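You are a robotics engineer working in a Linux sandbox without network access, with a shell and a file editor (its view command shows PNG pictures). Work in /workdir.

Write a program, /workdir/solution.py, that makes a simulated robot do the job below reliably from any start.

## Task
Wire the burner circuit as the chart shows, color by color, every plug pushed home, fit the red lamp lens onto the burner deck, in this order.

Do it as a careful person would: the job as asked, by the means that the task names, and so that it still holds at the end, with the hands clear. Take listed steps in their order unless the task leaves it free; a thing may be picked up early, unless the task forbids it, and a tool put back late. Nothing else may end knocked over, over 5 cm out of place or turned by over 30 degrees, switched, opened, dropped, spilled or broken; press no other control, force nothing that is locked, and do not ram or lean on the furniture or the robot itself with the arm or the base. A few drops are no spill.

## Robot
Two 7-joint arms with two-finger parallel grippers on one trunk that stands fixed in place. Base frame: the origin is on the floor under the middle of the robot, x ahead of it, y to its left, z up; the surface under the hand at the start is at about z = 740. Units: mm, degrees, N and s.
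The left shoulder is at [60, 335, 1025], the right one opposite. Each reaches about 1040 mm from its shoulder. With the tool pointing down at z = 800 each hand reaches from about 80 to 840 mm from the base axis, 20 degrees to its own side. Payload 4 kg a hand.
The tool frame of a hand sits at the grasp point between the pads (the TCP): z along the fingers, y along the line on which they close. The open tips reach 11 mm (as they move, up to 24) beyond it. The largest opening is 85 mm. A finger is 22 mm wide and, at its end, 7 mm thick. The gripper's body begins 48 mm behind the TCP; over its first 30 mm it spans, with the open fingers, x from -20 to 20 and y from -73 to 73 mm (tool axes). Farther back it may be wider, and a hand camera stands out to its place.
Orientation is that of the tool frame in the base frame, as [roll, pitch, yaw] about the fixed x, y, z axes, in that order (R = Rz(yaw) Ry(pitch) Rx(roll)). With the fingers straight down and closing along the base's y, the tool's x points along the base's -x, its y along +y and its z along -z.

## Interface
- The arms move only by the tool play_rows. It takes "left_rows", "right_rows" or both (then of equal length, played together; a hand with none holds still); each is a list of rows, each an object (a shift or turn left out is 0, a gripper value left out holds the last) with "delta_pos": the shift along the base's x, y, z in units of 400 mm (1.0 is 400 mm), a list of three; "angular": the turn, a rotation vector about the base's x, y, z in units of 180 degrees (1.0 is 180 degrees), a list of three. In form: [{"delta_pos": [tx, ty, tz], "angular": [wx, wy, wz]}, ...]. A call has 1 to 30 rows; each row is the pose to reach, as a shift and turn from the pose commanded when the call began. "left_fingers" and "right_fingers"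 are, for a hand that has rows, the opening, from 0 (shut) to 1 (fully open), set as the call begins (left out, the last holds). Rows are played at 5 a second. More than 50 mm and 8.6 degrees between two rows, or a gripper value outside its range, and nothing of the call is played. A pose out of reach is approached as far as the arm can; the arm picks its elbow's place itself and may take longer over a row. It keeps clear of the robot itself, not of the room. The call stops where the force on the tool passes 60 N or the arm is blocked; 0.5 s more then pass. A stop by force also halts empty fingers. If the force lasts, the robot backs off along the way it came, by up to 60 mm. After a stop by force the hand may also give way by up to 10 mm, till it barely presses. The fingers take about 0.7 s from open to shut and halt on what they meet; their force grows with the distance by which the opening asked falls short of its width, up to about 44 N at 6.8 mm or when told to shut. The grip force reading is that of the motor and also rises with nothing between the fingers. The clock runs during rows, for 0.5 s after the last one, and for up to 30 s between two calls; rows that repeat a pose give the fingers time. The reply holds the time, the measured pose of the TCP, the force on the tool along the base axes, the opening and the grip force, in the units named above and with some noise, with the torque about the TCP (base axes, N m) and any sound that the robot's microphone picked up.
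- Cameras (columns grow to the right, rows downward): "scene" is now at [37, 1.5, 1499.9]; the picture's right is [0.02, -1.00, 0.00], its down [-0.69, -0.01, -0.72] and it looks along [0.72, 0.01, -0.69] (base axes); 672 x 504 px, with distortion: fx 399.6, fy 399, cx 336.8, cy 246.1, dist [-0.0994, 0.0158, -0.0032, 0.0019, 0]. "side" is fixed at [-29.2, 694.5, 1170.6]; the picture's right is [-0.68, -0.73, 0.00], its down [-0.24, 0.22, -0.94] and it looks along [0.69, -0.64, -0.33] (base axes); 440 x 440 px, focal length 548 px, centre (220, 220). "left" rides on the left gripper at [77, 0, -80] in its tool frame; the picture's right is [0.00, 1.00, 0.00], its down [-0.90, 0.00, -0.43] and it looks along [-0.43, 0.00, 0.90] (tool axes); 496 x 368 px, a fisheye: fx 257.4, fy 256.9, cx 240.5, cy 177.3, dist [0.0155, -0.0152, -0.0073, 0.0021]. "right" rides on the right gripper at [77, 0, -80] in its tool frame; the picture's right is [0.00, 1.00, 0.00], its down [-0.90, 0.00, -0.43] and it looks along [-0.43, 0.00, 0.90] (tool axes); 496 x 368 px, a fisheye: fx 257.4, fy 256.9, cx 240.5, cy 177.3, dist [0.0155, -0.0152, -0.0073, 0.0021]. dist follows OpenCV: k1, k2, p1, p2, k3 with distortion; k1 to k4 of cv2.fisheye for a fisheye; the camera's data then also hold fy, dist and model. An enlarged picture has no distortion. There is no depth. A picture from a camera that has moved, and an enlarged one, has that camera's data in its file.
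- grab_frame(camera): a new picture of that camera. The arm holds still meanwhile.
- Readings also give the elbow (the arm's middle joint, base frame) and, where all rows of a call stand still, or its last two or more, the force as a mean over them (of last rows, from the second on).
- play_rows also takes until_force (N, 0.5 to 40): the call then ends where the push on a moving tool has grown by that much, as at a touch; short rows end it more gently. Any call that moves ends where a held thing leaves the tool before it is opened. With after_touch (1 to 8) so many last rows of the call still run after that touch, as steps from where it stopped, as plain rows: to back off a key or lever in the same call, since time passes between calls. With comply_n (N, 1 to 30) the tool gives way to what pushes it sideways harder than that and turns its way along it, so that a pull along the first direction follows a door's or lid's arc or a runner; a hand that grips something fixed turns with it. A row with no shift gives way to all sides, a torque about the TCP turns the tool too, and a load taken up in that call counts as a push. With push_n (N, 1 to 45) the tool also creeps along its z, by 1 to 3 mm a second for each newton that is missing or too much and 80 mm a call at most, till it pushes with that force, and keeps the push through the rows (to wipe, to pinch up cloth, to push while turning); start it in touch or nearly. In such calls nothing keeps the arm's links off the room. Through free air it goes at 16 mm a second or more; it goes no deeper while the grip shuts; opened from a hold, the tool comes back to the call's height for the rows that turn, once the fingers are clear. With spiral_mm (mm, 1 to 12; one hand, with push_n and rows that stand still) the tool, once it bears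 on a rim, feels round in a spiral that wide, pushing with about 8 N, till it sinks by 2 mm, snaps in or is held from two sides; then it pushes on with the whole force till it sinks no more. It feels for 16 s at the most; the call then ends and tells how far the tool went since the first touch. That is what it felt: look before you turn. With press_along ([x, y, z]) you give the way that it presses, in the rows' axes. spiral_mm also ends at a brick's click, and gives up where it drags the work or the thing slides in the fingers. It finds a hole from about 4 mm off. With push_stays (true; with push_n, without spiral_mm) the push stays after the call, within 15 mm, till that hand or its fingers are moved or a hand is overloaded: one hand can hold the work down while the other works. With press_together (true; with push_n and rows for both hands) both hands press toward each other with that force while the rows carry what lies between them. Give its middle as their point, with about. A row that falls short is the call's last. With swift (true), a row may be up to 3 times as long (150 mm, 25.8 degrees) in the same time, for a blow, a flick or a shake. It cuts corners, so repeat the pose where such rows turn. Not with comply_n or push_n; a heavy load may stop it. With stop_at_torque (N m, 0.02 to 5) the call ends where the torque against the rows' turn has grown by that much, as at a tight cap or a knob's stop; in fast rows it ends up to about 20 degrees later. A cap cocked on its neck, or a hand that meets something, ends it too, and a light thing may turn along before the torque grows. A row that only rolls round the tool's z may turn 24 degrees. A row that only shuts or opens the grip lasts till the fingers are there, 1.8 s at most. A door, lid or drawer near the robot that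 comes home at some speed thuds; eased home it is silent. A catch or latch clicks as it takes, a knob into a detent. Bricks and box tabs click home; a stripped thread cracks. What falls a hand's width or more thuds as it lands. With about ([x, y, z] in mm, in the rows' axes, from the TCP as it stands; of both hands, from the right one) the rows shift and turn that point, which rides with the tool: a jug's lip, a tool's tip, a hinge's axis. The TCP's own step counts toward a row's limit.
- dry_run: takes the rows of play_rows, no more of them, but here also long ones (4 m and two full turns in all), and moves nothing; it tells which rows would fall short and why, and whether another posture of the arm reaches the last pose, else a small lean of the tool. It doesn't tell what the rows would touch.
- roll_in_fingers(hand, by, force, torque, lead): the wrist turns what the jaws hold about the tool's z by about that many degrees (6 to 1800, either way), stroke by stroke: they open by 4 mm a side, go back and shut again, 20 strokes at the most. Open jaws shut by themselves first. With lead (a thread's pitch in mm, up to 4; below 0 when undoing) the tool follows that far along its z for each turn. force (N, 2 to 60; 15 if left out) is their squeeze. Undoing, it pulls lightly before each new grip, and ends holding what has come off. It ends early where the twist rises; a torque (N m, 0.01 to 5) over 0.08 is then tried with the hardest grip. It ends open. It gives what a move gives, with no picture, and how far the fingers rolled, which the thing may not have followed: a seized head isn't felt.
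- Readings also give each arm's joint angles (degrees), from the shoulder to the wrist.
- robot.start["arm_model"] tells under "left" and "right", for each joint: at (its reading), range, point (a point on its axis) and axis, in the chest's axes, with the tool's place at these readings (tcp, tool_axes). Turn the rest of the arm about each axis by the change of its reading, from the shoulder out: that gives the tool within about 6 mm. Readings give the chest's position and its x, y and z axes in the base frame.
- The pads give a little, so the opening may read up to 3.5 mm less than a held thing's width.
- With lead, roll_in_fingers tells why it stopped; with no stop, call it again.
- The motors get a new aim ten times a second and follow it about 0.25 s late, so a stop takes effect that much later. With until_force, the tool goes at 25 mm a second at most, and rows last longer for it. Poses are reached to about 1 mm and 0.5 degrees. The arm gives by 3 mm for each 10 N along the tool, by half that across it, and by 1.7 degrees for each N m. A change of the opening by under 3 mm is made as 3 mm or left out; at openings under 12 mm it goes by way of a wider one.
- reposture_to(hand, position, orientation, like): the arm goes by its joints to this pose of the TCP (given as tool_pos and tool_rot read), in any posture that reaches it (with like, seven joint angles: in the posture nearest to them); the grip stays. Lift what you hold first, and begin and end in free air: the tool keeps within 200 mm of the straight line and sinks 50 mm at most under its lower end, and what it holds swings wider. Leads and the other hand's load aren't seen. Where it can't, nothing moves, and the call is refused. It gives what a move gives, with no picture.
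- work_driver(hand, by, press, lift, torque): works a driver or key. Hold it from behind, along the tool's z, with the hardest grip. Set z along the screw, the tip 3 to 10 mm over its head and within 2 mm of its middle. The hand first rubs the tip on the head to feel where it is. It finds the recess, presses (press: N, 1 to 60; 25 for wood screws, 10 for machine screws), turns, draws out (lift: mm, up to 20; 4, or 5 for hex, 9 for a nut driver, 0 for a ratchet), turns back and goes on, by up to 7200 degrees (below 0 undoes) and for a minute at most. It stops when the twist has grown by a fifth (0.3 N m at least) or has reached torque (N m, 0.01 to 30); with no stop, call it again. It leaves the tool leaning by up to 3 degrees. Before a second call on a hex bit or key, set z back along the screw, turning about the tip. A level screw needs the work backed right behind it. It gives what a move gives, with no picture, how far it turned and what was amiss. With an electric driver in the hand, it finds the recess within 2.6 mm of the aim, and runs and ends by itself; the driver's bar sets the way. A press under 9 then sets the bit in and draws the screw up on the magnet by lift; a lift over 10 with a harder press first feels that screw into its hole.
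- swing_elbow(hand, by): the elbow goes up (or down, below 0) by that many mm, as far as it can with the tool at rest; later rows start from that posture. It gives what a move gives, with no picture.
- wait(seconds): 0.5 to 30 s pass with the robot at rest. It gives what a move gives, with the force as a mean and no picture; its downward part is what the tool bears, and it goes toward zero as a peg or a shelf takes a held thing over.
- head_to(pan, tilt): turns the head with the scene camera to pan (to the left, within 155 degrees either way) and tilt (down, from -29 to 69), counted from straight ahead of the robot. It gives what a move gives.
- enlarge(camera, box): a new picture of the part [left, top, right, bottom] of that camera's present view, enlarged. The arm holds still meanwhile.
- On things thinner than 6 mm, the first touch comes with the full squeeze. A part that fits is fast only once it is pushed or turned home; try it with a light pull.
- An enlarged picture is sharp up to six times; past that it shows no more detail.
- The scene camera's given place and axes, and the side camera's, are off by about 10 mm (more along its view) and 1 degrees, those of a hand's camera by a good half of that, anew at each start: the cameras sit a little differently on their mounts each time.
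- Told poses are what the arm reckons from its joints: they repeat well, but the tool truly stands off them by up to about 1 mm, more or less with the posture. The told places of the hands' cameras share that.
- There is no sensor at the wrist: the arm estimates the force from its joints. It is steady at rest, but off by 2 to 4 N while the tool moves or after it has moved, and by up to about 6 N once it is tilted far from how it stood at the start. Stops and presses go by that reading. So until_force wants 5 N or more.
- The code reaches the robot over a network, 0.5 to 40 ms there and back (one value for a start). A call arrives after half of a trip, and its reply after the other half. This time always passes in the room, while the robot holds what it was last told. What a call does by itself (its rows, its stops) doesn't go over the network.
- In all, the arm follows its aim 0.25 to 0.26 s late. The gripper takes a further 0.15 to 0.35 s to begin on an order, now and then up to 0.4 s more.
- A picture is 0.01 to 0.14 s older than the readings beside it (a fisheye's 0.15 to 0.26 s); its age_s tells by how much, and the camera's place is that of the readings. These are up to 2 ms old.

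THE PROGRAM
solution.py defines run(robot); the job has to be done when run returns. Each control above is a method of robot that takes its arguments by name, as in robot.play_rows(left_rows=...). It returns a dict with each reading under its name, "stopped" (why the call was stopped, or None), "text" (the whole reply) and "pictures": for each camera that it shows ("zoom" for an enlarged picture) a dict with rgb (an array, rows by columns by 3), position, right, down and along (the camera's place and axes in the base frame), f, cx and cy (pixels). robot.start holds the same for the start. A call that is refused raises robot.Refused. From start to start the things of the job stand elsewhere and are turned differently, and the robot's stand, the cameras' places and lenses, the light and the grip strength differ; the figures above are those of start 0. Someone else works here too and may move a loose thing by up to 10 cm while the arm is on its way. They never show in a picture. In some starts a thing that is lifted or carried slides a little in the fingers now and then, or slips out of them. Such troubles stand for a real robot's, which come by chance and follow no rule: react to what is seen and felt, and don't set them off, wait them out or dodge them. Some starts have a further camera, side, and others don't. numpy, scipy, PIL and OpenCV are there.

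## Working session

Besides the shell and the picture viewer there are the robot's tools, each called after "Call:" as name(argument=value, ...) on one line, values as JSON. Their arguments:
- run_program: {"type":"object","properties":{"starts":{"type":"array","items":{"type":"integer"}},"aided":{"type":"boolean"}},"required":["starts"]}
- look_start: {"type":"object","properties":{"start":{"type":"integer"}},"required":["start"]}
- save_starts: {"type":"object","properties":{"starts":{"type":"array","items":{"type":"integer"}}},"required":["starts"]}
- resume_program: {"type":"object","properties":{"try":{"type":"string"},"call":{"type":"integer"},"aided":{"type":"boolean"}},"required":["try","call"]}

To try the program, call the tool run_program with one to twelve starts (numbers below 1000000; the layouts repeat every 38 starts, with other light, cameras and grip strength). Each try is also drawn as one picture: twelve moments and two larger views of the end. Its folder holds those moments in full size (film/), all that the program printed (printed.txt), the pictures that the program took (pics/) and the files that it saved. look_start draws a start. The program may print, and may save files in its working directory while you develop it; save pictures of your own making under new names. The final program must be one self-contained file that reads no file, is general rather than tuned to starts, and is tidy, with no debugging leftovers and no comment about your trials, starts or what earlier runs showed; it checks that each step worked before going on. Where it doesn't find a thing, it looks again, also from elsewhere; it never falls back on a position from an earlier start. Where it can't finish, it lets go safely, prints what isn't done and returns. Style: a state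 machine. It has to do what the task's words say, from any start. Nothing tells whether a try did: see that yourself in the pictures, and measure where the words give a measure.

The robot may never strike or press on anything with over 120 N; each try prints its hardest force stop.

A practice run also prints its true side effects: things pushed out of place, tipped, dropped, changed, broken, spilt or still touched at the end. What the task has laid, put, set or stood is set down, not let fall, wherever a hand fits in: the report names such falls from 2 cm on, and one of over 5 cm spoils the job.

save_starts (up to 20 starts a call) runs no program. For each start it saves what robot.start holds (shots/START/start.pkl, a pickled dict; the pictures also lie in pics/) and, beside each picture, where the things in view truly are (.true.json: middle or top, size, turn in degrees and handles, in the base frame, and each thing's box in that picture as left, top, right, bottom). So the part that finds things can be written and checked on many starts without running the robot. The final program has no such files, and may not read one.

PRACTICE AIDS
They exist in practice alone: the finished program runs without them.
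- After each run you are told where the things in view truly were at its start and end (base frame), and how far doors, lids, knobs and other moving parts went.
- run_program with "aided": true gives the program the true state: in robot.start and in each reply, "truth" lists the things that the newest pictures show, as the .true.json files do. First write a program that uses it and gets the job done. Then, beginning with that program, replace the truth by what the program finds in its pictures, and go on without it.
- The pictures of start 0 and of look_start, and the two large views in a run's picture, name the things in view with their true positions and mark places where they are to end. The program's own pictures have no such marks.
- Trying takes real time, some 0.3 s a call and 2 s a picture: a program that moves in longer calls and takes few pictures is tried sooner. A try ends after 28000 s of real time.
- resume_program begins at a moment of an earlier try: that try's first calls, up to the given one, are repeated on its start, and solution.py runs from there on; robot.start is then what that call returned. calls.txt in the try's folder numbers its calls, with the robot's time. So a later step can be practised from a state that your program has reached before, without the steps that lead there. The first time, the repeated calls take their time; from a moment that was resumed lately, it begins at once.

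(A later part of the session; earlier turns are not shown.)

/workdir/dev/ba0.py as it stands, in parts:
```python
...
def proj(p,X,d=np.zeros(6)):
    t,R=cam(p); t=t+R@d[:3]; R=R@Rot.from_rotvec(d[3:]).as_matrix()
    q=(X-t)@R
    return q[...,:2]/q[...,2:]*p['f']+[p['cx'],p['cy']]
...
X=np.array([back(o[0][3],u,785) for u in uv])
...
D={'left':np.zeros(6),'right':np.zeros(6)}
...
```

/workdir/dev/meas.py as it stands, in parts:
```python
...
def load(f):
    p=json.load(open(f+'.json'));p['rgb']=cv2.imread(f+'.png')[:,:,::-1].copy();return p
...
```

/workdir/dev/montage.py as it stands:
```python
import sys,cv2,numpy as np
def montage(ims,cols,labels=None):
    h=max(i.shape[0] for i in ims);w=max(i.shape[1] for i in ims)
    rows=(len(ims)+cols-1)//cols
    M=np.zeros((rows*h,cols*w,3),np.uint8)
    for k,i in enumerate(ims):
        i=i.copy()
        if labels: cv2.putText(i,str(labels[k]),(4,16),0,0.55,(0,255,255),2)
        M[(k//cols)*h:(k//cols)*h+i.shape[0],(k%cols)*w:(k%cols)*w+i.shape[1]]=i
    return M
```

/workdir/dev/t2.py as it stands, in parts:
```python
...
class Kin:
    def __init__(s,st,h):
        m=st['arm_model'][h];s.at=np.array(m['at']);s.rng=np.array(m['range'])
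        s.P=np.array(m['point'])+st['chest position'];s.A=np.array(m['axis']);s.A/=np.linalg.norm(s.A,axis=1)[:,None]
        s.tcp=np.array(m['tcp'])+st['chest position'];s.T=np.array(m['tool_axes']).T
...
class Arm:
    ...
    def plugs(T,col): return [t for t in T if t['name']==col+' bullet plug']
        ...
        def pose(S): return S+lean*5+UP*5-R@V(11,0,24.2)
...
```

```bash
mkdir -p /workdir/src && cd /workdir && cat > src/a_head.py <<'E'
"""Wires the burner circuit colour by colour and presses the red lens onto the lamp.

Each wire is lifted by one plug so that the other hangs pin down. The free hand takes that one,
then the hands change parts, so that both plugs end up held the right way for their sockets.
Plugs, sockets, lens and lamp are located by fitting their shapes to enlarged pictures.

Units: mm, degrees, N. Places are in the base frame unless a name says otherwise.
"""
from dataclasses import dataclass

import cv2
import numpy as np
from scipy.ndimage import map_coordinates
from scipy.optimize import least_squares
from scipy.spatial.transform import Rotation

# The chart: colour, socket for the left hand, socket for the right hand.
CHART = (
    ("black", "supply L1", "switch L1"),
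    ("red", "supply L2", "switch L2"),
    ("orange", "switch P", "lamp P"),
    ("yellow", "switch H1", "element H1"),
    ("blue", "switch H2", "element H2"),
)
HUES = {"red": (3, 11), "orange": (27, 9), "yellow": (52, 10), "blue": (220, 18), "wood": (38, 12)}

# The deck, from the middle of its foot: x toward its back, y toward the supply, z up.
SOCKETS = {
    "supply L1": (25.0, 147.4, 37), "supply L2": (-20.1, 147.4, 37),
    "switch L1": (-1.2, 84.8, 41), "switch L2": (-34.5, 84.8, 41), "switch P": (-1.2, 57.4, 41),
    "switch H1": (-1.2, 30.0, 41), "switch H2": (-34.5, 30.0, 41), "lamp P": (56.4, 31.5, 37),
    "element H1": (18.9, -27.1, 37), "element H2": (-14.4, -27.1, 37),
}
DECK_HALF = (95, 195)
TABLE_Z = 740.0

# A plug, along its axis from the shoulder toward the pin.
PIN_LENGTH, PIN_RADIUS = 13.0, 1.5
BODY_LENGTH, BODY_RADIUS = 24.0, 5.5
TAPER_LENGTH, TAIL_RADIUS = 8.0, 3.0

FINGER_TIP = 24.2
FINGER_HALF = 11.0
FULL_OPENING = 85.0


# ---------------------------------------------------------------- geometry

def vec(*values):
    return np.array(values, float)


UP = vec(0, 0, 1)


def unit(v):
    return v / np.linalg.norm(v, axis=-1, keepdims=True)


def length(v):
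    return float(np.linalg.norm(v))


def turn(axes, degrees):
    return Rotation.from_euler(axes, degrees, degrees=True).as_matrix()


def spin(rotation_vector):
    return Rotation.from_rotvec(rotation_vector, degrees=True).as_matrix()


def heading(azimuth):
    angle = np.radians(azimuth)
    return np.stack([np.cos(angle), np.sin(angle), np.zeros_like(angle)], -1)


def azimuth_of(v):
    return float(np.degrees(np.arctan2(v[1], v[0])) % 360)


def angle_between(a, b):
    return float(np.degrees(np.arccos(np.clip(unit(a) @ unit(b), -1, 1))))


def align(a, b):
    """The smallest rotation that takes direction a to direction b."""
    axis = np.cross(a, b)
    return np.eye(3) if length(axis) < 1e-9 else spin(unit(axis) * angle_between(a, b))


def attitude(azimuth, lean=0.0):
    """Tool axes with the fingers down, the camera toward azimuth and the wrist leaning that way."""
    return turn("z", azimuth - 180) @ turn("y", -lean) @ np.diag([-1.0, 1.0, -1.0])


def grid(*axes):
    return np.stack(np.meshgrid(*axes, indexing="ij"), -1).reshape(-1, len(axes)).astype(float)


def ramp(value, low, high):
    return np.clip((value - low) / (high - low), 0, 1)


@dataclass
class Frame:
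    """A place and three axes (columns)."""
    origin: np.ndarray
    axes: np.ndarray

    def outer(self, local):
        return np.asarray(local, float) @ self.axes.T + self.origin

    def inner(self, point):
        return (np.asarray(point, float) - self.origin) @ self.axes


@dataclass
class Plug:
    """The middle of a plug's shoulder, the direction of its pin, and how well it was seen."""
    shoulder: np.ndarray
    axis: np.ndarray
    score: float = 0.0

    def at(self, along):
        return self.shoulder + self.axis * along

    def into(self, frame):
        return Plug(frame.inner(self.shoulder), self.axis @ frame.axes, self.score)

    def out_of(self, frame):
        return Plug(frame.outer(self.shoulder), frame.axes @ self.axis, self.score)

E
cat > src/b_vision.py <<'E'

# ---------------------------------------------------------------- pictures

class View:
    """An enlarged picture with its camera; mount is the camera's offset from its told pose."""

    def __init__(self, picture, mount, hands=()):
        self.rgb = cv2.GaussianBlur(picture["rgb"].astype(np.float32), (0, 0), 0.8)
        self.told = Frame(vec(*picture["position"]),
                          np.array([picture["right"], picture["down"], picture["along"]], float).T)
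        self.focal = picture["f"]
        self.centre = vec(picture["cx"], picture["cy"])
        self.mount = mount
        self.hands = hands
        self.maps = {}

    def camera(self, mount=None):
        mount = self.mount if mount is None else mount
        return Frame(self.told.outer(mount[:3]), self.told.axes @ spin(mount[3:]))

    def project(self, points, mount=None):
        local = self.camera(mount).inner(points)
        return local[..., :2] / np.maximum(local[..., 2:], 1.0) * self.focal + self.centre

    def rays(self, pixels):
        flat = (pixels - self.centre) / self.focal
        return unit(np.concatenate([flat, np.ones_like(flat[..., :1])], -1)) @ self.camera().axes.T

    def on_level(self, pixels, height):
        origin, rays = self.camera().origin, self.rays(pixels)
        return origin + rays * (height - origin[2]) / np.minimum(rays[..., 2:], -1e-3)

    def scale(self, point):
        """Pixels for each mm at that place."""
        return self.focal / max(self.camera().inner(point)[2], 1.0)

    def shows(self, points, margin=3):
        pixels = self.project(points)
        return np.all((pixels > margin) & (pixels < vec(*self.rgb.shape[1::-1]) - margin), -1)

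    def hidden(self, points):
        """Which points lie behind a finger."""
        covered = np.zeros(len(points), bool)
        for tool, opening in self.hands:
            eye, far = tool.inner(self.camera().origin), tool.inner(points)
            for half, thick, end in ((FINGER_HALF + 0.6, 8, FINGER_TIP + 0.6), (8, 16, 8), (20, 30, -16)):
                for side in (-1, 1):
                    low = vec(-half, side * opening / 2, -70)
                    high = vec(half, side * (opening / 2 + thick), end)
                    a, b = (low - eye) / (far - eye + 1e-9), (high - eye) / (far - eye + 1e-9)
                    enter, leave = np.minimum(a, b).max(1), np.maximum(a, b).min(1)
                    covered |= (enter < leave) & (enter < 1) & (leave > 0)
        return covered

    @staticmethod
    def read(image, pixels, outside=0.0):
        return map_coordinates(image, [pixels[..., 1], pixels[..., 0]], order=1, cval=outside)

    def sample(self, image, points, outside=0.0):
        return self.read(image, self.project(points), outside)

    def paint(self, colour):
        """How much each pixel has the colour, from 0 to 1."""
        if colour not in self.maps:
            hue, saturation, value = cv2.split(cv2.cvtColor(self.rgb, cv2.COLOR_RGB2HSV))
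            if colour == "black":
                usual = np.percentile(value, 70)
                share = ramp(value / usual, 0.62, 0.36) * ramp(saturation * value, 34, 18)
            else:
                middle, width = HUES[colour]
                off = (hue - middle + 180) % 360 - 180
                share = np.exp(-0.5 * (off / width) ** 4) * ramp(saturation, 0.22, 0.45) * ramp(value, 15, 35)
            self.maps[colour] = share.astype(np.float32)
        return self.maps[colour]

    def grey(self):
        return self.rgb.mean(2)


# ---------------------------------------------------------------- plugs in pictures

# Groups of (along, across) probes round a plug, each with the weight of its colour.
PLUG_PROBES = (
    (0.55, grid((-2, -7, -12, -17, -22), (-3.6, 0, 3.6))),
    (0.15, grid((-26, -29), (-1.5, 1.5))),
    (0.30, grid((-35, -38, -41), (0,))),
    (-0.25, grid((-3, -9, -15, -21), (8.5,))),
    (-0.25, grid((-3, -9, -15, -21), (-8.5,))),
    (-0.30, grid((-33, -38), (-5.5, 5.5))),
    (-0.45, grid((4.5, 9), (-3.6, 0, 3.6))),
)
PROBE_PLACES = np.concatenate([places for _, places in PLUG_PROBES])
PROBE_WEIGHTS = np.concatenate([np.full(len(places), weight / len(places)) for weight, places in PLUG_PROBES])


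def plug_scores(view, colour, shoulders, axes):
    """How well plugs in these poses explain the picture; 1 is a perfect match."""
    scores = np.empty(len(shoulders))
    for first in range(0, len(shoulders), 20000):
        part = slice(first, first + 20000)
        shoulder, axis = shoulders[part, None], axes[part, None]
        across = unit(np.cross(axis, shoulder - view.camera().origin))
        points = shoulder + axis * PROBE_PLACES[:, :1] + across * PROBE_PLACES[:, 1:]
        scores[part] = view.sample(view.paint(colour), points) @ PROBE_WEIGHTS
    return scores


def coloured_pixels(view, colour, scale, spacing):
    """Pixels, about spacing mm apart, that could be in the middle of a plug."""
    smooth = cv2.GaussianBlur(view.paint(colour), (0, 0), 2.0 * scale)
    surround = cv2.GaussianBlur(view.paint(colour), (0, 0), 10.0 * scale)
    step = max(1, int(spacing * scale))
    rows, columns = np.nonzero(((smooth > 0.5) & (smooth > surround + 0.1))[::step, ::step])
    return np.stack([columns, rows], 1) * float(step)


def best_plugs(views, colour, middles, directions, level=False, count=6):
    """The best distinct plugs with the middle of the body at one of middles."""
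    def rate(middle, axis):
        return np.mean([plug_scores(view, colour, middle + 12 * axis, axis) for view in views], 0)

    middle, axis = np.repeat(middles, len(directions), 0), np.tile(directions, (len(middles), 1))
    scores = rate(middle, axis)
    free = vec(1, 1, 0 if level else 1)
    noise = np.random.default_rng(0)
    found = []
    while len(found) < count and len(scores) and scores.max() > 0.25:
        best = scores.argmax()
        place, way = middle[best], axis[best]
        for spread in (2.0, 1.2, 0.7):
            places = place + noise.normal(0, spread, (400, 3)) * free
            ways = unit(way + noise.normal(0, spread / 18, (400, 3)) * free)
            top = np.argsort(rate(places, ways))[-20:]
            place, way = places[top].mean(0), unit(ways[top].mean(0))
        scores[np.linalg.norm(middle - middle[best], axis=1) < 10] = 0
        if all(length(other.at(-12) - place) > 9 for other in found):
            found.append(Plug(place + 12 * way, way, float(rate(place[None], way[None])[0])))
    return sorted(found, key=lambda plug: -plug.score)


def lying_plugs(view, colour, near, reach):
    """Plugs that lie on the table within reach of a place."""
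    height = TABLE_Z + BODY_RADIUS
    middles = view.on_level(coloured_pixels(view, colour, view.scale(near), 2.5), height)
    middles = middles[np.all(abs(middles - near)[:, :2] < reach, 1)]
    return best_plugs([view], colour, middles, heading(np.arange(0.0, 360, 12)), level=True)


def hanging_plug(views, colour, near, reach):
    """The plug that hangs within reach of a place, from two or more views, or None."""
    first = views[0]
    eye = first.camera().origin
    rays = first.rays(coloured_pixels(first, colour, first.scale(near), 2.5))
    depths = length(near - eye) + np.arange(-reach, reach, 2.5)
    middles = (eye + rays[:, None] * depths[:, None]).reshape(-1, 3)
    middles = middles[np.linalg.norm(middles - near, axis=1) < reach]
    for view in views[1:]:
        middles = middles[view.sample(view.paint(colour), middles) > 0.4]
    middles = middles[::1 + len(middles) // 8000]
    slopes = np.linspace(-0.6, 0.6, 5)
    found = best_plugs(views, colour, middles, unit(grid(slopes, slopes, (-1,))), count=3)
    return found[0] if found else None


def plug_outline(plug, eye):
    """Points on a plug's outline as seen from eye, their outward directions, and which are of the pin."""
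    across = unit(np.cross(plug.axis, plug.shoulder - eye))
    toward = unit(np.cross(plug.axis, across))
    sight = unit(plug.shoulder - eye)
    ahead = toward if (toward @ sight) * (plug.axis @ sight) < 0 else -toward
    points, outward, pin = [], [], []

    def add(point, direction, of_pin=False):
        points.append(point)
        outward.append(direction)
        pin.append(of_pin)

    for side in (across, -across):
        for along in np.arange(-1.0, -BODY_LENGTH, -2):
            add(plug.at(along) + side * BODY_RADIUS, side)
        slope = (BODY_RADIUS - TAIL_RADIUS) / TAPER_LENGTH
        for back in (2.5, 4, 5.5, 7):
            add(plug.at(-BODY_LENGTH - back) + side * (BODY_RADIUS - slope * back), side - slope * plug.axis)
        for share in (0.42, 0.55, 0.68, 0.8):
            rim = side * share + ahead * np.sqrt(1 - share ** 2)
            add(plug.shoulder + rim * BODY_RADIUS, plug.axis + 0.3 * share * side)
        for along in np.arange(4.5, PIN_LENGTH - 1.9, 1.3):
            add(plug.at(along) + side * PIN_RADIUS, side, True)
        end = unit(plug.axis - (plug.axis @ sight) * sight)
        for share in (0.1, 0.3):
            way = unit(end + side * share)
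            add(plug.at(PIN_LENGTH - PIN_RADIUS) + way * PIN_RADIUS, way, True)
    return np.array(points), np.array(outward), np.array(pin)


def find_edges(view, colour, points, outward, plain, reach):
    """The edges next to these outline points: their pixels, their normals and how clear each is.

    Unless a point is plain, the colour is expected on its inner side.
    """
    pixels = view.project(points)
    normals = unit(view.project(points + outward * 0.2) - pixels)
    scale = view.scale(points.mean(0))
    spread = max(reach * scale, 1.2)
    offsets = np.arange(-np.ceil(2.5 * spread) - 2, np.ceil(2.5 * spread) + 2.1, 0.5)
    line = pixels[:, None] + normals[:, None] * offsets[:, None]
    beside = normals[:, None, ::-1] * [-1, 1] * 0.35 * scale
    band = np.stack([line - beside, line, line + beside])
    profile = np.stack([view.read(view.rgb[..., channel], band).mean(0) for channel in range(3)], -1)
    strength = np.linalg.norm(profile[:, 3:] - profile[:, :-3], axis=-1)
    offsets = offsets[3:] - 0.75
    line = pixels[:, None] + normals[:, None] * offsets[:, None]
    gap = normals[:, None] * max(0.6 * scale, 2.0)
    drop = view.read(view.paint(colour), line - gap) - view.read(view.paint(colour), line + gap)
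    liking = np.where(plain[:, None], 0.6, 0.1 + 0.9 * np.clip(drop, 0, 1))
    peaks = (strength >= np.roll(strength, 1, 1)) & (strength >= np.roll(strength, -1, 1))
    merit = peaks * np.sqrt(strength) * liking * np.exp(-0.5 * (offsets / spread) ** 2)
    rows, best = np.arange(len(points)), merit[:, 1:-1].argmax(1) + 1
    before, top, after = (strength[rows, best + step] for step in (-1, 0, 1))
    offset = offsets[best] + 0.25 * np.clip((after - before) / (2 * top - before - after + 1e-6), -2, 2)
    clear = ramp(top, 3, 14) * np.sqrt(liking[rows, best]) * view.shows(points, 6) * ~view.hidden(points)
    return pixels + normals * offset[:, None], normals, clear


def fit_plug(views, colour, guess, constraints, reaches=(1.4, 0.9, 0.5, 0.3, 0.3)):
    """Fits a plug's outline to the edges in the views.

    constraints(plug) gives further residuals, in standard deviations. The score of the result is
    the share of the visible outline that lies on an edge, in the view where that is least.
    """
    sideways = np.linalg.svd(guess.axis[None])[2][1:]

    def posed(x):
        return Plug(guess.shoulder + x[:3], unit(guess.axis + x[3:] @ sideways / 20))

    def misses(plug, view, edges):
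        points = plug_outline(plug, view.camera().origin)[0]
        return np.sum((view.project(points) - edges[0]) * edges[1], 1)

    x = np.zeros(5)
    for reach in reaches:
        seen = [(view, find_edges(view, colour, *plug_outline(posed(x), view.camera().origin), reach))
                for view in views]

        def residuals(x):
            parts = [constraints(posed(x))]
            for view, edges in seen:
                miss = misses(posed(x), view, edges)
                soft = max(0.5 * reach * view.scale(guess.shoulder), 0.8)
                parts.append(edges[2] * miss / np.sqrt(1 + (miss / soft) ** 2) / 0.7)
            return np.concatenate(parts)

        x = least_squares(residuals, x, diff_step=None, max_nfev=8).x
    plug = posed(x)
    shares = []
    for view, edges in seen:
        points = plug_outline(plug, view.camera().origin)[0]
        close = abs(misses(plug, view, edges)) < max(0.3 * view.scale(plug.shoulder), 1.2)
        shares.append(np.sum(close & (edges[2] > 0.3)) / max(np.sum(view.shows(points, 6) & ~view.hidden(points)), 8))
    plug.score = float(min(shares))
    return plug

E
cat > dev/lib.py <<'E'
import sys,glob,pickle,time,json
sys.path.insert(0,'/workdir/dev')
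from montage import montage
for f in sorted(glob.glob('/workdir/src/*.py')): exec(compile(open(f).read(),f,'exec'))
np.set_printoptions(suppress=True,precision=2,linewidth=170)
def draw(view,plugs,size=400,crop=None):
    I=np.clip(view.rgb[:,:,::-1],0,255).astype(np.uint8).copy()
    o=np.zeros(2);k=size/max(I.shape)
    if crop is not None and plugs:
        c=view.project(plugs[0].at(-8));r=crop*view.scale(plugs[0].shoulder);o=c-r;k=size/(2*r)
    I=cv2.warpAffine(I,np.array([[k,0,-o[0]*k],[0,k,-o[1]*k]]),(size,size),flags=cv2.INTER_CUBIC)
    for p in plugs:
        P=plug_outline(p,view.camera().origin)[0]
        for u,h in zip((view.project(P)-o)*k,view.hidden(P)):
            if abs(u).max()<5000: cv2.circle(I,(int(u[0]*8),int(u[1]*8)),8,(255,0,255) if h else (0,255,0),-1,cv2.LINE_AA,3)
    return I
E
cat > dev/p1.py <<'E'
exec(open('/workdir/dev/lib.py').read())
S=pickle.load(open('runs/009_start0/shots.pkl','rb'))
M=dict(left=vec(-2.12,-1.63,6.54,-0.04,-0.83,0.4),right=vec(4.29,-2.07,-1.28,0.54,-0.29,0.7))
def view(i,op=85):
    tag,cam,p,T,P=S[i];return View(p,M[cam],[(Frame(*P[cam]),op)])
def truth(i,c): return min([t for t in S[i][3] if t['name']==c+' bullet plug'],key=lambda t:t['centre'][2])
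ims=[]
for w,c in enumerate(('black','red','orange','yellow','blue')):
  for b in (6,12):
    i=20*w+b
    t=truth(i+1,c);vs=[view(i),view(i+1)];t0=time.time()
    g=hanging_plug(vs,c,vec(*t['centre'])+[10,-20,15],70);t1=time.time()
    p=fit_plug(vs,c,g,lambda p:(p.shoulder-g.shoulder)/5)
    m=fit_plug(vs[1:],c,g,lambda p:(p.shoulder-g.shoulder)/5)
    v=view(i+2,10.4);th=truth(i+2,c)
    tool=v.hands[0][0]
    def con(q): q=q.into(tool);return vec(q.shoulder[1]/.5,q.axis[1]/.02,*(q.shoulder-p.into(tool).shoulder)/5)
    g2=p.into(tool);g2.shoulder[1]=0;g2.axis[1]=0;g2.axis=unit(g2.axis)
    h=fit_plug([v],c,g2.out_of(tool),con)
    f=lambda p,t:'%s tilt %.1f az %.0f s %.2f'%(p.at(-10)-t['centre'],angle_between(p.axis,-UP),azimuth_of(p.axis),p.score)
    print(c,'true',t['tilt'],'coarse',f(g,t),'| fit',f(p,t),'| mono',f(m,t),'| held',th['tilt'],f(h,th),'%.1f %.1f'%(t1-t0,time.time()-t1))
    ims+=[draw(vs[1],[p],330,30),draw(v,[h],330,30)]
cv2.imwrite('view/a.png',montage(ims,5 if 0 else 4))
E
python dev/p1.py
```

```text
black true 6 coarse [ 3.31  1.83 -2.48] tilt 4.4 az 181 s 0.99 | fit [ 6.12  3.55 -2.94] tilt 12.2 az 205 s 0.86 | mono [ 7.3   4.34 -3.64] tilt 13.5 az 208 s 0.93 | held 5 [ 3.45  1.33 -0.99] tilt 10.3 az 218 s 0.63 0.7 0.4
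black true 17 coarse [ 1.38 -0.78  0.88] tilt 31.4 az 147 s 1.00 | fit [ 4.47 -4.21 -2.19] tilt 23.0 az 154 s 0.80 | mono [ 4.61 -4.44 -2.43] tilt 24.6 az 155 s 0.77 | held 15 [ 1.2  -0.82 -0.03] tilt 19.8 az 138 s 0.85 0.3 0.4
red true 7 coarse [ 3.66  1.44 -4.4 ] tilt 3.2 az 159 s 1.00 | fit [ 4.19  1.54 -1.7 ] tilt 12.1 az 207 s 0.95 | mono [ 2.9   0.58 -0.92] tilt 11.6 az 207 s 1.00 | held 6 [ 2.46  1.3  -0.63] tilt 10.9 az 222 s 0.63 0.4 0.4
red true 16 coarse [ 0.2  -0.1   0.77] tilt 30.2 az 155 s 1.00 | fit [ 2.3  -2.29 -2.23] tilt 28.6 az 158 s 0.62 | mono [ 4.68 -3.98 -3.45] tilt 30.7 az 159 s 0.82 | held 12 [ 1.62 -0.99 -0.38] tilt 16.1 az 137 s 0.74 0.4 0.4
orange true 7 coarse [-16.3   -7.66  10.17] tilt 18.8 az 70 s 0.72 | fit [-15.79  -7.31  11.62] tilt 15.2 az 75 s 0.12 | mono [-11.24  -4.58   8.65] tilt 32.4 az 196 s 0.16 | held 6 [-14.44 -12.16   9.87] tilt 22.5 az 40 s 0.75 0.5 0.5
orange true 18 coarse [-6.43  6.52  6.12] tilt 35.7 az 152 s 0.97 | fit [ 2.51 -2.13 -0.8 ] tilt 21.4 az 162 s 0.71 | mono [-1.75  1.43  1.55] tilt 35.2 az 153 s 0.68 | held 15 [ 2.03 -0.67 -1.03] tilt 19.8 az 136 s 0.78 0.5 0.5
yellow true 7 coarse [ 6.8 -4.4 -4. ] tilt 26.8 az 138 s 0.96 | fit [ 3.98 -2.87 -1.6 ] tilt 12.3 az 147 s 0.89 | mono [ 3.1  -2.3  -1.12] tilt 12.6 az 149 s 0.96 | held 6 [ 2.14 -1.64 -0.66] tilt 11.2 az 136 s 0.97 0.8 0.4
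yellow true 17 coarse [ 1.41 -0.9   0.28] tilt 35.6 az 208 s 1.00 | fit [ 5.74  3.18 -3.78] tilt 26.8 az 204 s 0.73 | mono [ 1.47 -0.18 -0.91] tilt 32.7 az 205 s 0.88 | held 14 [ 2.61  1.32 -0.59] tilt 18.9 az 220 s 0.64 0.5 0.4
blue true 6 coarse [ 7.92 -7.41 -5.4 ] tilt 21.2 az 143 s 1.00 | fit [ 3.19 -2.64 -1.26] tilt 8.4 az 155 s 0.70 | mono [ 4.62 -3.49 -2.14] tilt 12.3 az 147 s 0.89 | held 6 [ 2.66 -1.18 -1.23] tilt 10.5 az 139 s 0.92 0.6 0.4
blue true 18 coarse [ 5.59  2.85 -3.86] tilt 15.0 az 187 s 1.00 | fit [ 4.37  2.07 -1.53] tilt 18.3 az 190 s 0.77 | mono [ 2.5   0.66 -0.76] tilt 22.5 az 195 s 0.88 | held 15 [ 2.92  1.29 -0.72] tilt 20.5 az 219 s 0.61 0.4 0.4
```

View /workdir/view/a.png

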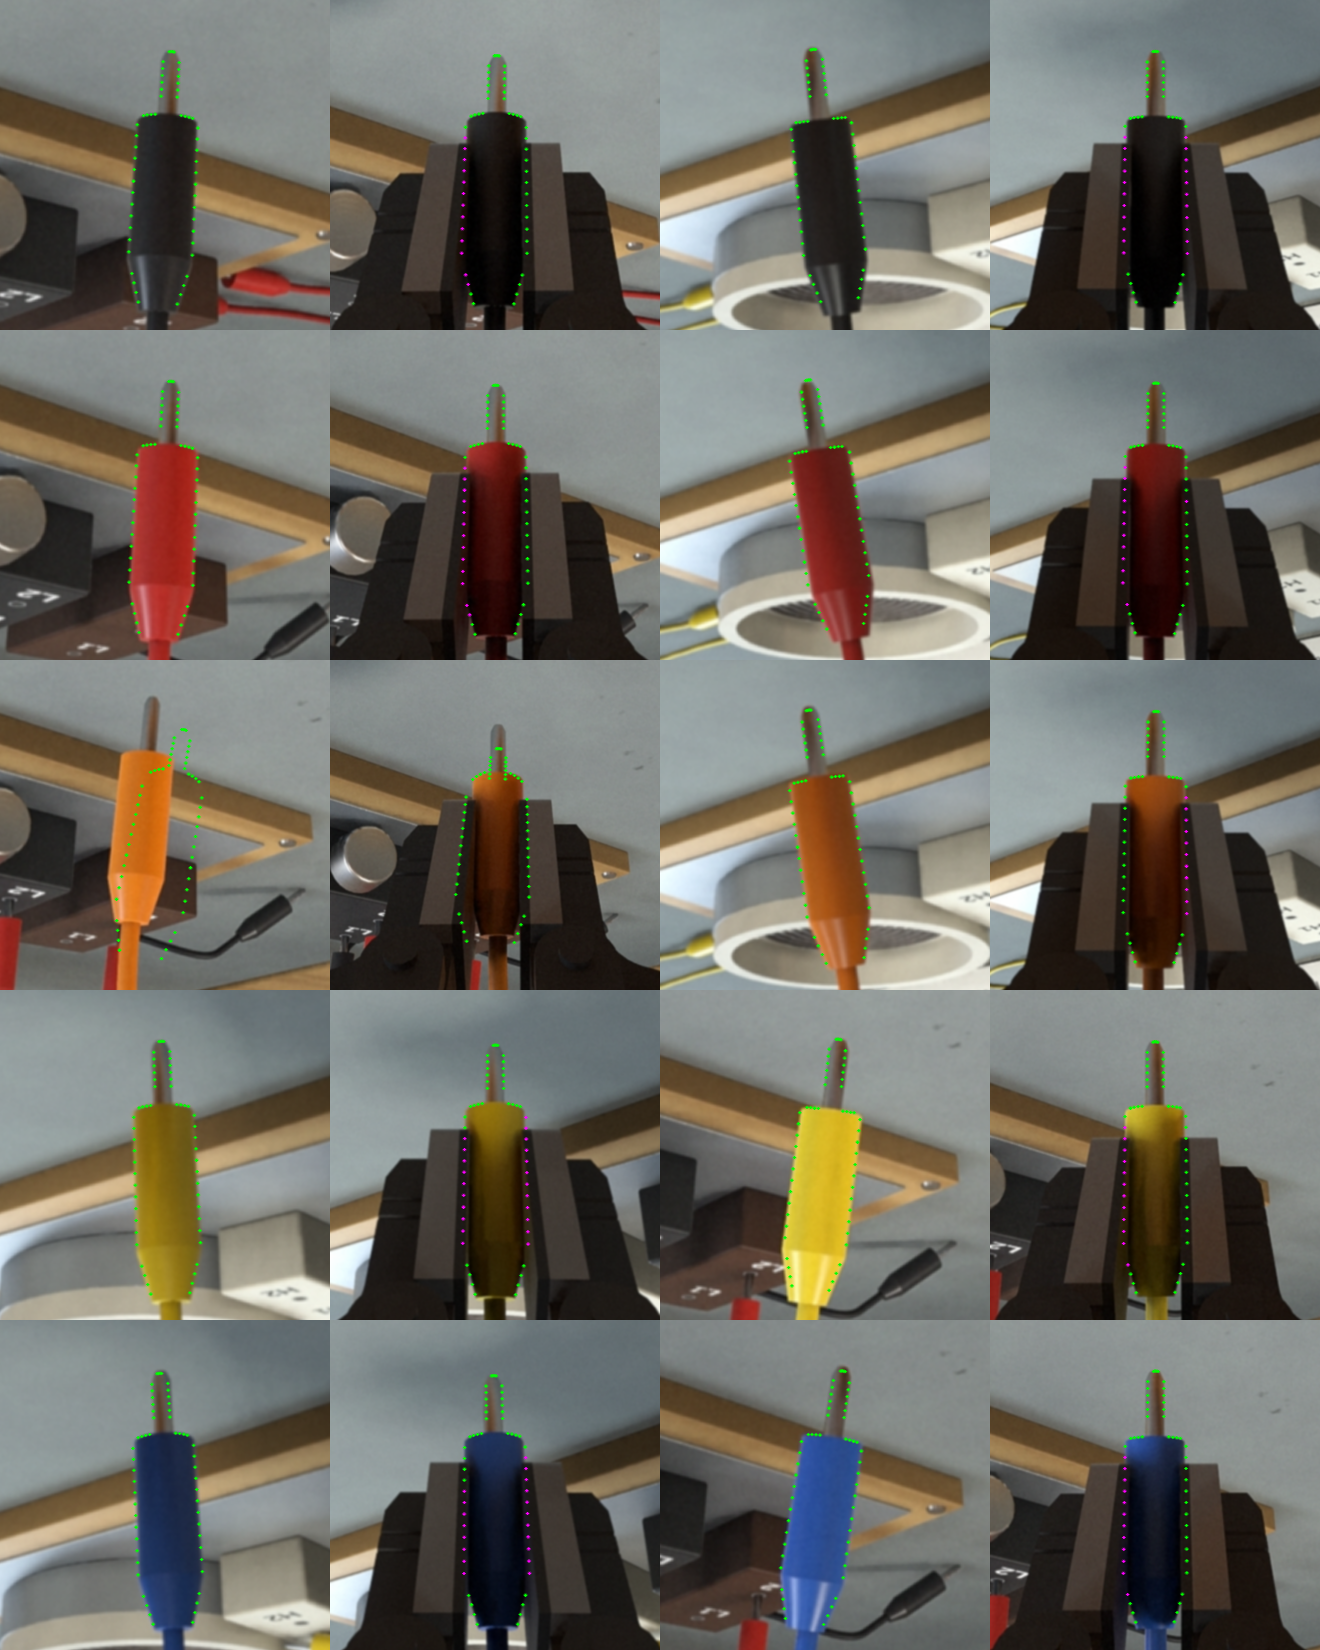

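```bash
cd /workdir && python - <<'E'
import re
s=open('src/b_vision.py').read()
s=s.replace('''        for along in np.arange(-1.0, -BODY_LENGTH, -2):
''','''        for along in np.arange(-1.0, -24, -2):
''')
s=s.replace('''        for along in np.arange(4.5, PIN_LENGTH - 1.9, 1.3):
''','''        for share in (0.72, 0.8):
            rim = side * share - ahead * np.sqrt(1 - share ** 2)
            add(plug.at(-BODY_LENGTH - TAPER_LENGTH) + rim * TAIL_RADIUS, -plug.axis + 0.3 * share * side)
        for along in (4.5, 5.8, 7.1, 8.4, 9.7):
''')
open('src/b_vision.py','w').write(s)
E
cat > dev/p2.py <<'E'
exec(open('/workdir/dev/lib.py').read())
S=pickle.load(open('runs/009_start0/shots.pkl','rb'))
M=dict(left=vec(-2.12,-1.63,6.54,-0.04,-0.83,0.4),right=vec(4.29,-2.07,-1.28,0.54,-0.29,0.7))
def view(i,op=85):
    tag,cam,p,T,P=S[i];return View(p,M[cam],[(Frame(*P[cam]),op)])
def truth(i,c): return min([t for t in S[i][3] if t['name']==c+' bullet plug'],key=lambda t:t['centre'][2])
BODY_LENGTH=25.;PIN_RADIUS=1.6;TAIL_RADIUS=3.2
data=[]
for w,c in enumerate(('black','red','orange','yellow','blue')):
  for b in (6,12):
    i=20*w+b
    if i==46: continue
    t=truth(i+1,c);vs=[view(i),view(i+1)]
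    g=hanging_plug(vs,c,vec(*t['centre']),70);g.shoulder=vec(*t['centre'])+10*g.axis
    p=fit_plug(vs[1:],c,g,lambda p:(p.at(-10)-t['centre'])/1)
    data.append([vs[1],c,p,t,0])
    v=view(i+2,10.4);th=truth(i+2,c);tool=v.hands[0][0]
    g2=p.into(tool);g2.shoulder[1]=0;g2.axis[1]=0;g2.axis=unit(g2.axis)
    data.append([v,c,fit_plug([v],c,g2.out_of(tool),lambda p:(p.at(-10)-th['centre'])/1),th,0])
  v=view(20*w+2,22);c0=v.hands[0][0].outer([0,0,45]);t=min([t for t in S[20*w+2][3] if t['name']==c+' bullet plug'],key=lambda t:length(t['centre']-c0))
  g=lying_plugs(v,c,c0,15)[0];print(g.score,g.at(-10)-t['centre'])
  data.append([v,c,fit_plug([v],c,g,lambda p:vec(p.shoulder[2]-745.5,p.axis[2]*50)),t,1])
names='PIN_LENGTH PIN_RADIUS BODY_LENGTH BODY_RADIUS TAPER_LENGTH TAIL_RADIUS'.split()
for it in range(3):
    ed=[find_edges(v,c,*plug_outline(p,v.camera().origin),.35) for v,c,p,t,k in data]
    sw=[np.linalg.svd(d[2].axis[None])[2][1:] for d in data]
    def posed(j,x): p=data[j][2];return Plug(p.shoulder+x[:3],unit(p.axis+x[3:]@sw[j]/20))
    def res(x):
        globals().update(zip(names,x[:6]));out=[vec((x[0]+x[2]+x[4]-46)/.3,(x[3]-5.5)/.1)]
        for j,(v,c,p,t,k) in enumerate(data):
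            q=posed(j,x[6+5*j:11+5*j]);e=ed[j]
            m=np.sum((v.project(plug_outline(q,v.camera().origin)[0])-e[0])*e[1],1)
            out+=[e[2]*m/np.sqrt(1+(m/.8)**2)/.7,(q.at(-10)-t['centre'])/1.0,vec((angle_between(q.axis,-UP)-t['tilt'])/.5)]
        return np.concatenate(out)
    from scipy.sparse import lil_matrix
    x0=np.r_[[globals()[n] for n in names],np.zeros(5*len(data))];n=len(res(x0));m=(n-2)//len(data)
    sp=lil_matrix((n,len(x0)));sp[:,:6]=1
    for j in range(len(data)): sp[2+m*j:2+m*j+m,6+5*j:11+5*j]=1
    x=least_squares(res,x0,jac_sparsity=sp,max_nfev=25).x;res(x);print(dict(zip(names,x[:6].round(2))))
    new=[posed(j,x[6+5*j:11+5*j]) for j in range(len(data))]
    for d,q in zip(data,new): d[2]=q
for v,c,p,t,k in data:
    q=fit_plug([v],c,p,lambda q:(q.shoulder-p.shoulder)/10)
    print(c,k,t['tilt'],'%.1f'%angle_between(q.axis,-UP),q.at(-10)-t['centre'],'%.2f'%q.score)
E
python dev/p2.py
```

```text
0.990056337043643 [-0.73  0.5   0.5 ]
0.9999994998673597 [-1.89  1.67 -0.5 ]
0.9958994941910108 [ 0.67 -0.11  0.5 ]
0.9966655118266741 [-0.63 -0.32  0.5 ]
0.9976217155655226 [-0.17 -2.62  0.5 ]
{'PIN_LENGTH': np.float64(13.48), 'PIN_RADIUS': np.float64(1.66), 'BODY_LENGTH': np.float64(23.7), 'BODY_RADIUS': np.float64(5.24), 'TAPER_LENGTH': np.float64(8.92), 'TAIL_RADIUS': np.float64(2.67)}
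{'PIN_LENGTH': np.float64(13.49), 'PIN_RADIUS': np.float64(1.67), 'BODY_LENGTH': np.float64(23.69), 'BODY_RADIUS': np.float64(5.24), 'TAPER_LENGTH': np.float64(8.72), 'TAIL_RADIUS': np.float64(2.72)}
{'PIN_LENGTH': np.float64(13.52), 'PIN_RADIUS': np.float64(1.68), 'BODY_LENGTH': np.float64(23.7), 'BODY_RADIUS': np.float64(5.24), 'TAPER_LENGTH': np.float64(8.03), 'TAIL_RADIUS': np.float64(2.92)}
black 0 6 8.0 [ 4.61  2.28 -2.02] 0.98
black 0 5 6.0 [ 2.09  0.4  -0.19] 0.74
black 0 17 16.9 [ 0.45 -0.88  0.52] 1.00
black 0 15 16.1 [ 1.25 -0.77  0.07] 0.81
black 1 90 89.2 [-0.08  1.68 -1.74] 1.00
red 0 7 6.0 [-0.2  -1.95  0.91] 0.93
red 0 6 6.5 [1.04 0.28 0.25] 0.74
red 0 16 16.1 [ 0.31 -0.27 -0.62] 0.95
red 0 12 12.9 [ 2.34 -1.35 -0.82] 0.76
red 1 90 88.4 [-1.36  2.35 -3.69] 0.88
orange 0 18 12.5 [-0.71  0.52  0.28] 0.93
orange 0 15 15.8 [ 1.78 -0.56 -0.78] 0.77
orange 1 90 91.6 [-0.08 -0.18  1.69] 0.91
yellow 0 7 7.2 [ 1.   -0.46  0.19] 0.97
yellow 0 6 7.3 [ 1.44 -1.18 -0.28] 0.80
yellow 0 17 15.3 [-0.83 -2.08  0.5 ] 0.97
yellow 0 14 15.5 [ 3.16  1.5  -0.83] 0.74
yellow 1 90 93.8 [-0.31  1.11  2.51] 0.95
blue 0 6 6.8 [ 1.5  -1.03 -0.29] 0.95
blue 0 6 6.7 [ 1.9  -0.77 -0.85] 0.76
blue 0 18 16.9 [-0.46 -1.76  1.27] 0.95
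blue 0 15 16.2 [ 2.5   0.86 -0.26] 0.78
blue 1 90 89.6 [ 0.04 -1.86 -1.18] 0.91
```

```bash
cd /workdir && python - <<'E'
s=open('src/b_vision.py').read()
a=s.index('        end = unit(plug.axis - (plug.axis @ sight)');b=s.index('    return np.array(points), np.array(outward), np.array(pin)')
s=s[:a]+'''        for share in (0.1, 0.3):
            rim = side * share + ahead * np.sqrt(1 - share ** 2)
            add(plug.at(PIN_LENGTH) + rim * TIP_RADIUS, plug.axis, True)
'''+s[b:]
open('src/b_vision.py','w').write(s)
s=open('src/a_head.py').read()
s=s.replace('PIN_LENGTH, PIN_RADIUS = 13.0, 1.5','PIN_LENGTH, PIN_RADIUS, TIP_RADIUS = 14.0, 1.7, 0.9')
open('src/a_head.py','w').write(s)
s=open('dev/p2.py').read()
s=s.replace('BODY_LENGTH=25.;PIN_RADIUS=1.6;TAIL_RADIUS=3.2','').replace('at(-10)','at(-9)').replace('+10*g.axis','+9*g.axis')
s=s.replace("vec((x[0]+x[2]+x[4]-46)/.3,(x[3]-5.5)/.1)","vec((x[0]+x[2]+x[4]-46)/.3,(x[3]-5.5)/.5)").replace("(q.at(-9)-t['centre'])/1.0","(q.at(-9)-t['centre'])/.6")
open('dev/p2.py','w').write(s)
E
python dev/p2.py; python - <<'E'
exec(open('/workdir/dev/lib.py').read())
S=pickle.load(open('runs/009_start0/shots.pkl','rb'))
ims=[]
for i,b in ((67,(200,120,330,420)),(73,(190,130,320,430)),(62,(220,80,350,380)),(88,(180,160,310,460))):
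    I=S[i][2]['rgb'][b[1]:b[3],b[0]:b[2],::-1];ims.append(cv2.resize(I,None,fx=3,fy=3,interpolation=cv2.INTER_CUBIC))
cv2.imwrite('view/a.png',montage(ims,4))
E
```

```text
0.990056337043643 [-1.01 -0.46  0.5 ]
0.9999994998673597 [-1.81  0.67 -0.5 ]
0.9958994941910108 [ 0.15 -0.96  0.5 ]
0.9966655118266741 [-0.84  0.65  0.5 ]
0.9976217155655226 [-0.3  -1.63  0.5 ]
{'PIN_LENGTH': np.float64(13.33), 'PIN_RADIUS': np.float64(1.67), 'BODY_LENGTH': np.float64(23.61), 'BODY_RADIUS': np.float64(5.24), 'TAPER_LENGTH': np.float64(7.78), 'TAIL_RADIUS': np.float64(2.99)}
{'PIN_LENGTH': np.float64(13.29), 'PIN_RADIUS': np.float64(1.67), 'BODY_LENGTH': np.float64(23.62), 'BODY_RADIUS': np.float64(5.23), 'TAPER_LENGTH': np.float64(7.68), 'TAIL_RADIUS': np.float64(3.04)}
{'PIN_LENGTH': np.float64(13.29), 'PIN_RADIUS': np.float64(1.67), 'BODY_LENGTH': np.float64(23.63), 'BODY_RADIUS': np.float64(5.23), 'TAPER_LENGTH': np.float64(7.66), 'TAIL_RADIUS': np.float64(3.04)}
black 0 6 7.2 [ 3.07  1.08 -2.15] 0.98
black 0 5 6.7 [ 3.37  1.53 -2.19] 0.70
black 0 17 16.9 [-0.31 -0.37 -0.16] 0.95
black 0 15 15.3 [ 0.19  0.09 -0.27] 0.80
black 1 90 88.9 [-0.45  0.57 -1.37] 1.00
red 0 7 6.1 [ 0.2  -1.58 -0.39] 1.00
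red 0 6 5.7 [-0.02 -0.52 -0.07] 0.70
red 0 16 15.5 [-1.02  0.63 -0.93] 0.97
red 0 12 12.1 [ 1.17 -0.46 -1.08] 0.77
red 1 90 87.6 [-1.24  1.15 -3.33] 0.88
orange 0 18 11.9 [-2.01  1.44 -0.02] 0.93
orange 0 15 15.0 [ 0.74  0.29 -1.13] 0.79
orange 1 90 91.5 [-0.76 -1.22  2.21] 0.97
yellow 0 7 6.4 [-0.45  0.67 -0.01] 0.97
yellow 0 6 6.4 [ 0.34 -0.25 -0.55] 0.82
yellow 0 17 14.6 [-2.25 -3.03  0.24] 0.97
yellow 0 14 14.7 [ 1.86  0.6  -1.03] 0.79
yellow 1 90 92.9 [-0.51  2.19  2.73] 0.97
blue 0 6 6.5 [ 0.98 -0.65 -1.05] 0.97
blue 0 6 5.9 [ 0.85  0.13 -1.14] 0.73
blue 0 18 16.9 [-1.22 -2.19  0.59] 0.97
blue 0 15 15.4 [ 1.32 -0.1  -0.51] 0.78
blue 1 90 89.3 [-0.07 -0.65 -0.72] 0.91
```

View /workdir/view/a.png

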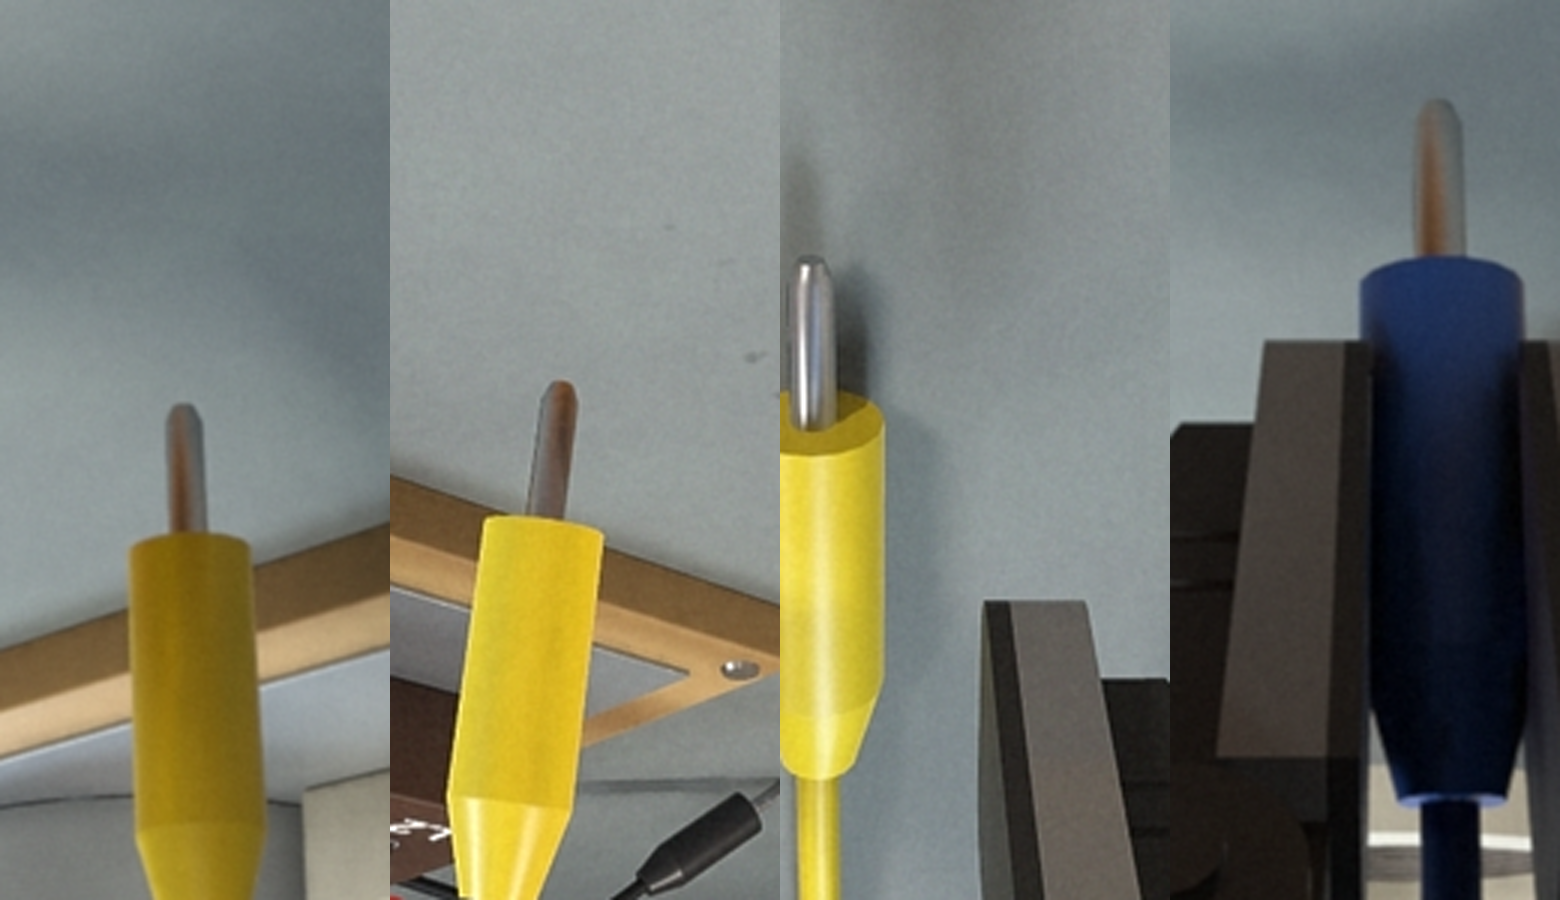

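```bash
cd /workdir && python - <<'E'
import json
print({tuple(t['foot_top_z']) for s in range(38) for t in json.load(open(f'shots/{s}/pics/000_scene.true.json'))['things'] if t['name']=='burner deck'})
E
cat > /tmp/ba1.py <<'E'
exec(open('dev/ba0.py').read().split("for n,x in zip(names")[0])
for fixz,freef in((None,0),(None,1),(782,0),(781,0),(782,1)):
    def res(x):
        Y=x[:30].reshape(10,3);d={'left':x[30:36],'right':x[36:42]};k=dict(left=x[42],right=x[43]);out=[]
        for i,j,u in obs:
            p=o[i][3];c=np.array([p['cx'],p['cy']]);out.append((proj(p,Y[j],d[o[i][0]])-c)*(1+k[o[i][0]]/100)+c-u)
        out.append(x[42:]*(0.01 if freef else 100))
        if fixz: out.append(np.array([(Y[2:7,2].mean()-fixz)*100]))
        return np.concatenate(out)
    s=least_squares(res,np.r_[X.ravel(),D['left'],D['right'],0,0],loss='soft_l1',f_scale=1.5)
    x=s.x;Y=x[:30].reshape(10,3)
    print(fixz,freef,'cost %.1f'%s.cost,'z',Y[:,2].round(1),x[30:33].round(2),x[36:39].round(2),x[42:].round(2),(Y[0]-Y[9]).round(2))
for h,a,b,p in o: print(h,np.round(p['position']),np.round(p['along'],2),p['f'])
E
python /tmp/ba1.py
```

```text
{(740.0, 788.0)}
141 0.15633919123689566 0.5290904404856889
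155 0.15165547727197293 0.470078837755233
155 0.13982244226897933 0.49269374822899015
155 0.1634899570608752 0.515431425832091
None 0 cost 14.9 z [779.  779.  783.  783.  783.  783.  782.8 779.1 778.7 778.8] [-2.  -1.6  6.4] [ 4.4 -2.1 -1.4] [ 0. -0.] [ 39.6 174.3   0.2]
None 1 cost 14.7 z [778.9 779.  783.  783.  783.  782.9 782.8 779.  778.6 778.7] [-2.  -1.6  4.8] [ 4.4 -2.  -0.7] [ 0.6 -0.3] [ 39.6 174.4   0.2]
782 0 cost 20.7 z [778.5 778.6 782.1 782.1 782.  782.  781.9 778.5 778.  778.2] [-2.5 -1.3  3.7] [ 4.3 -1.7 -3.9] [ 0. -0.] [ 40.3 176.4   0.3]
781 0 cost 37.5 z [778.  778.2 781.  781.2 780.9 780.9 780.9 777.9 777.3 777.6] [-3.  -0.9  0.8] [ 4.2 -1.3 -6.5] [ 0. -0.] [ 41.  178.7   0.5]
782 1 cost 20.1 z [778.5 778.6 782.1 782.2 782.  781.9 781.9 778.4 778.  778.1] [-2.4 -1.3  1.9] [ 4.3 -1.7 -1.4] [ 0.7 -1. ] [ 40.2 176.6   0.3]
left [ 580.   59. 1024.] [ 0.2 -0.  -1. ] 408.1
left [489.  57. 994.] [ 0.6  0.  -0.8] 408.1
left [424.  58. 981.] [ 0.8 -0.  -0.6] 408.1
left [ 587.   43. 1023.] [ 0.1  0.1 -1. ] 408.1
left [ 600.   37. 1023.] [ 0.   0.2 -1. ] 408.1
left [601. -54. 993.] [ 0.   0.6 -0.8] 408.1
left [487. -56. 995.] [ 0.5  0.5 -0.7] 408.1
left [ 602.  114. 1016.] [ 0.  -0.2 -1. ] 408.1
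right [ 537.   58. 1026.] [ 0.3  0.  -0.9] 408.1
right [450.  58. 993.] [ 0.7  0.  -0.7] 408.1
right [387.  58. 979.] [ 0.8  0.  -0.5] 408.1
right [ 548.   81. 1026.] [ 0.2 -0.2 -0.9] 408.1
right [ 568.   89. 1026.] [ 0.  -0.3 -0.9] 408.1
right [568. 172. 996.] [ 0.  -0.7 -0.8] 408.1
right [451. 170. 996.] [ 0.6 -0.6 -0.6] 408.1
right [ 568.    6. 1024.] [ 0.   0.1 -1. ] 408.1
```

```bash
cd /workdir && python - <<'E'
import pickle
S=pickle.load(open('runs/009_start0/shots.pkl','rb'))
for i in (97,98,99):
  print([(t['name'][:4],[t['centre'][0]-648,t['centre'][1]+5,t['centre'][2]],t['tilt']) for t in S[i][3] if 'bullet' in t['name'] and t['tilt']<20])
E
ls runs/006_start0 runs/007_start0; grep -n "bullet" runs/006_start0/printed.txt runs/007_start0/printed.txt | cut -c1-260 | tail -12
```

```text
[('blac', [1.0, 87.0, 799.0], 3), ('red ', [-18.0, 149.0, 797.0], 6), ('red ', [-34.0, 87.0, 798.0], 3), ('oran', [0.0, 60.0, 801.0], 5), ('oran', [59.0, 32.0, 792.0], 0), ('yell', [1.0, 31.0, 800.0], 4), ('blue', [-14.0, -27.0, 809.0], 15), ('blue', [-44.0, 123.0, 867.0], 6)]
[('blac', [1.0, 87.0, 799.0], 3), ('red ', [-18.0, 149.0, 797.0], 6), ('red ', [-34.0, 87.0, 798.0], 2), ('oran', [0.0, 60.0, 801.0], 5), ('oran', [59.0, 32.0, 792.0], 0), ('yell', [1.0, 31.0, 800.0], 4), ('blue', [-34.0, 30.0, 813.0], 6)]
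[('blac', [1.0, 87.0, 799.0], 3), ('red ', [-18.0, 149.0, 797.0], 6), ('red ', [-34.0, 87.0, 798.0], 2), ('oran', [0.0, 60.0, 801.0], 5), ('oran', [59.0, 32.0, 792.0], 0), ('yell', [1.0, 31.0, 800.0], 4), ('blue', [-34.0, 30.0, 791.0], 1)]
runs/006_start0:
calls.txt
film
film.png
log.txt
pics
printed.txt
solution.py

runs/007_start0:
calls.txt
film
film.png
log.txt
pics
printed.txt
solution.py
```

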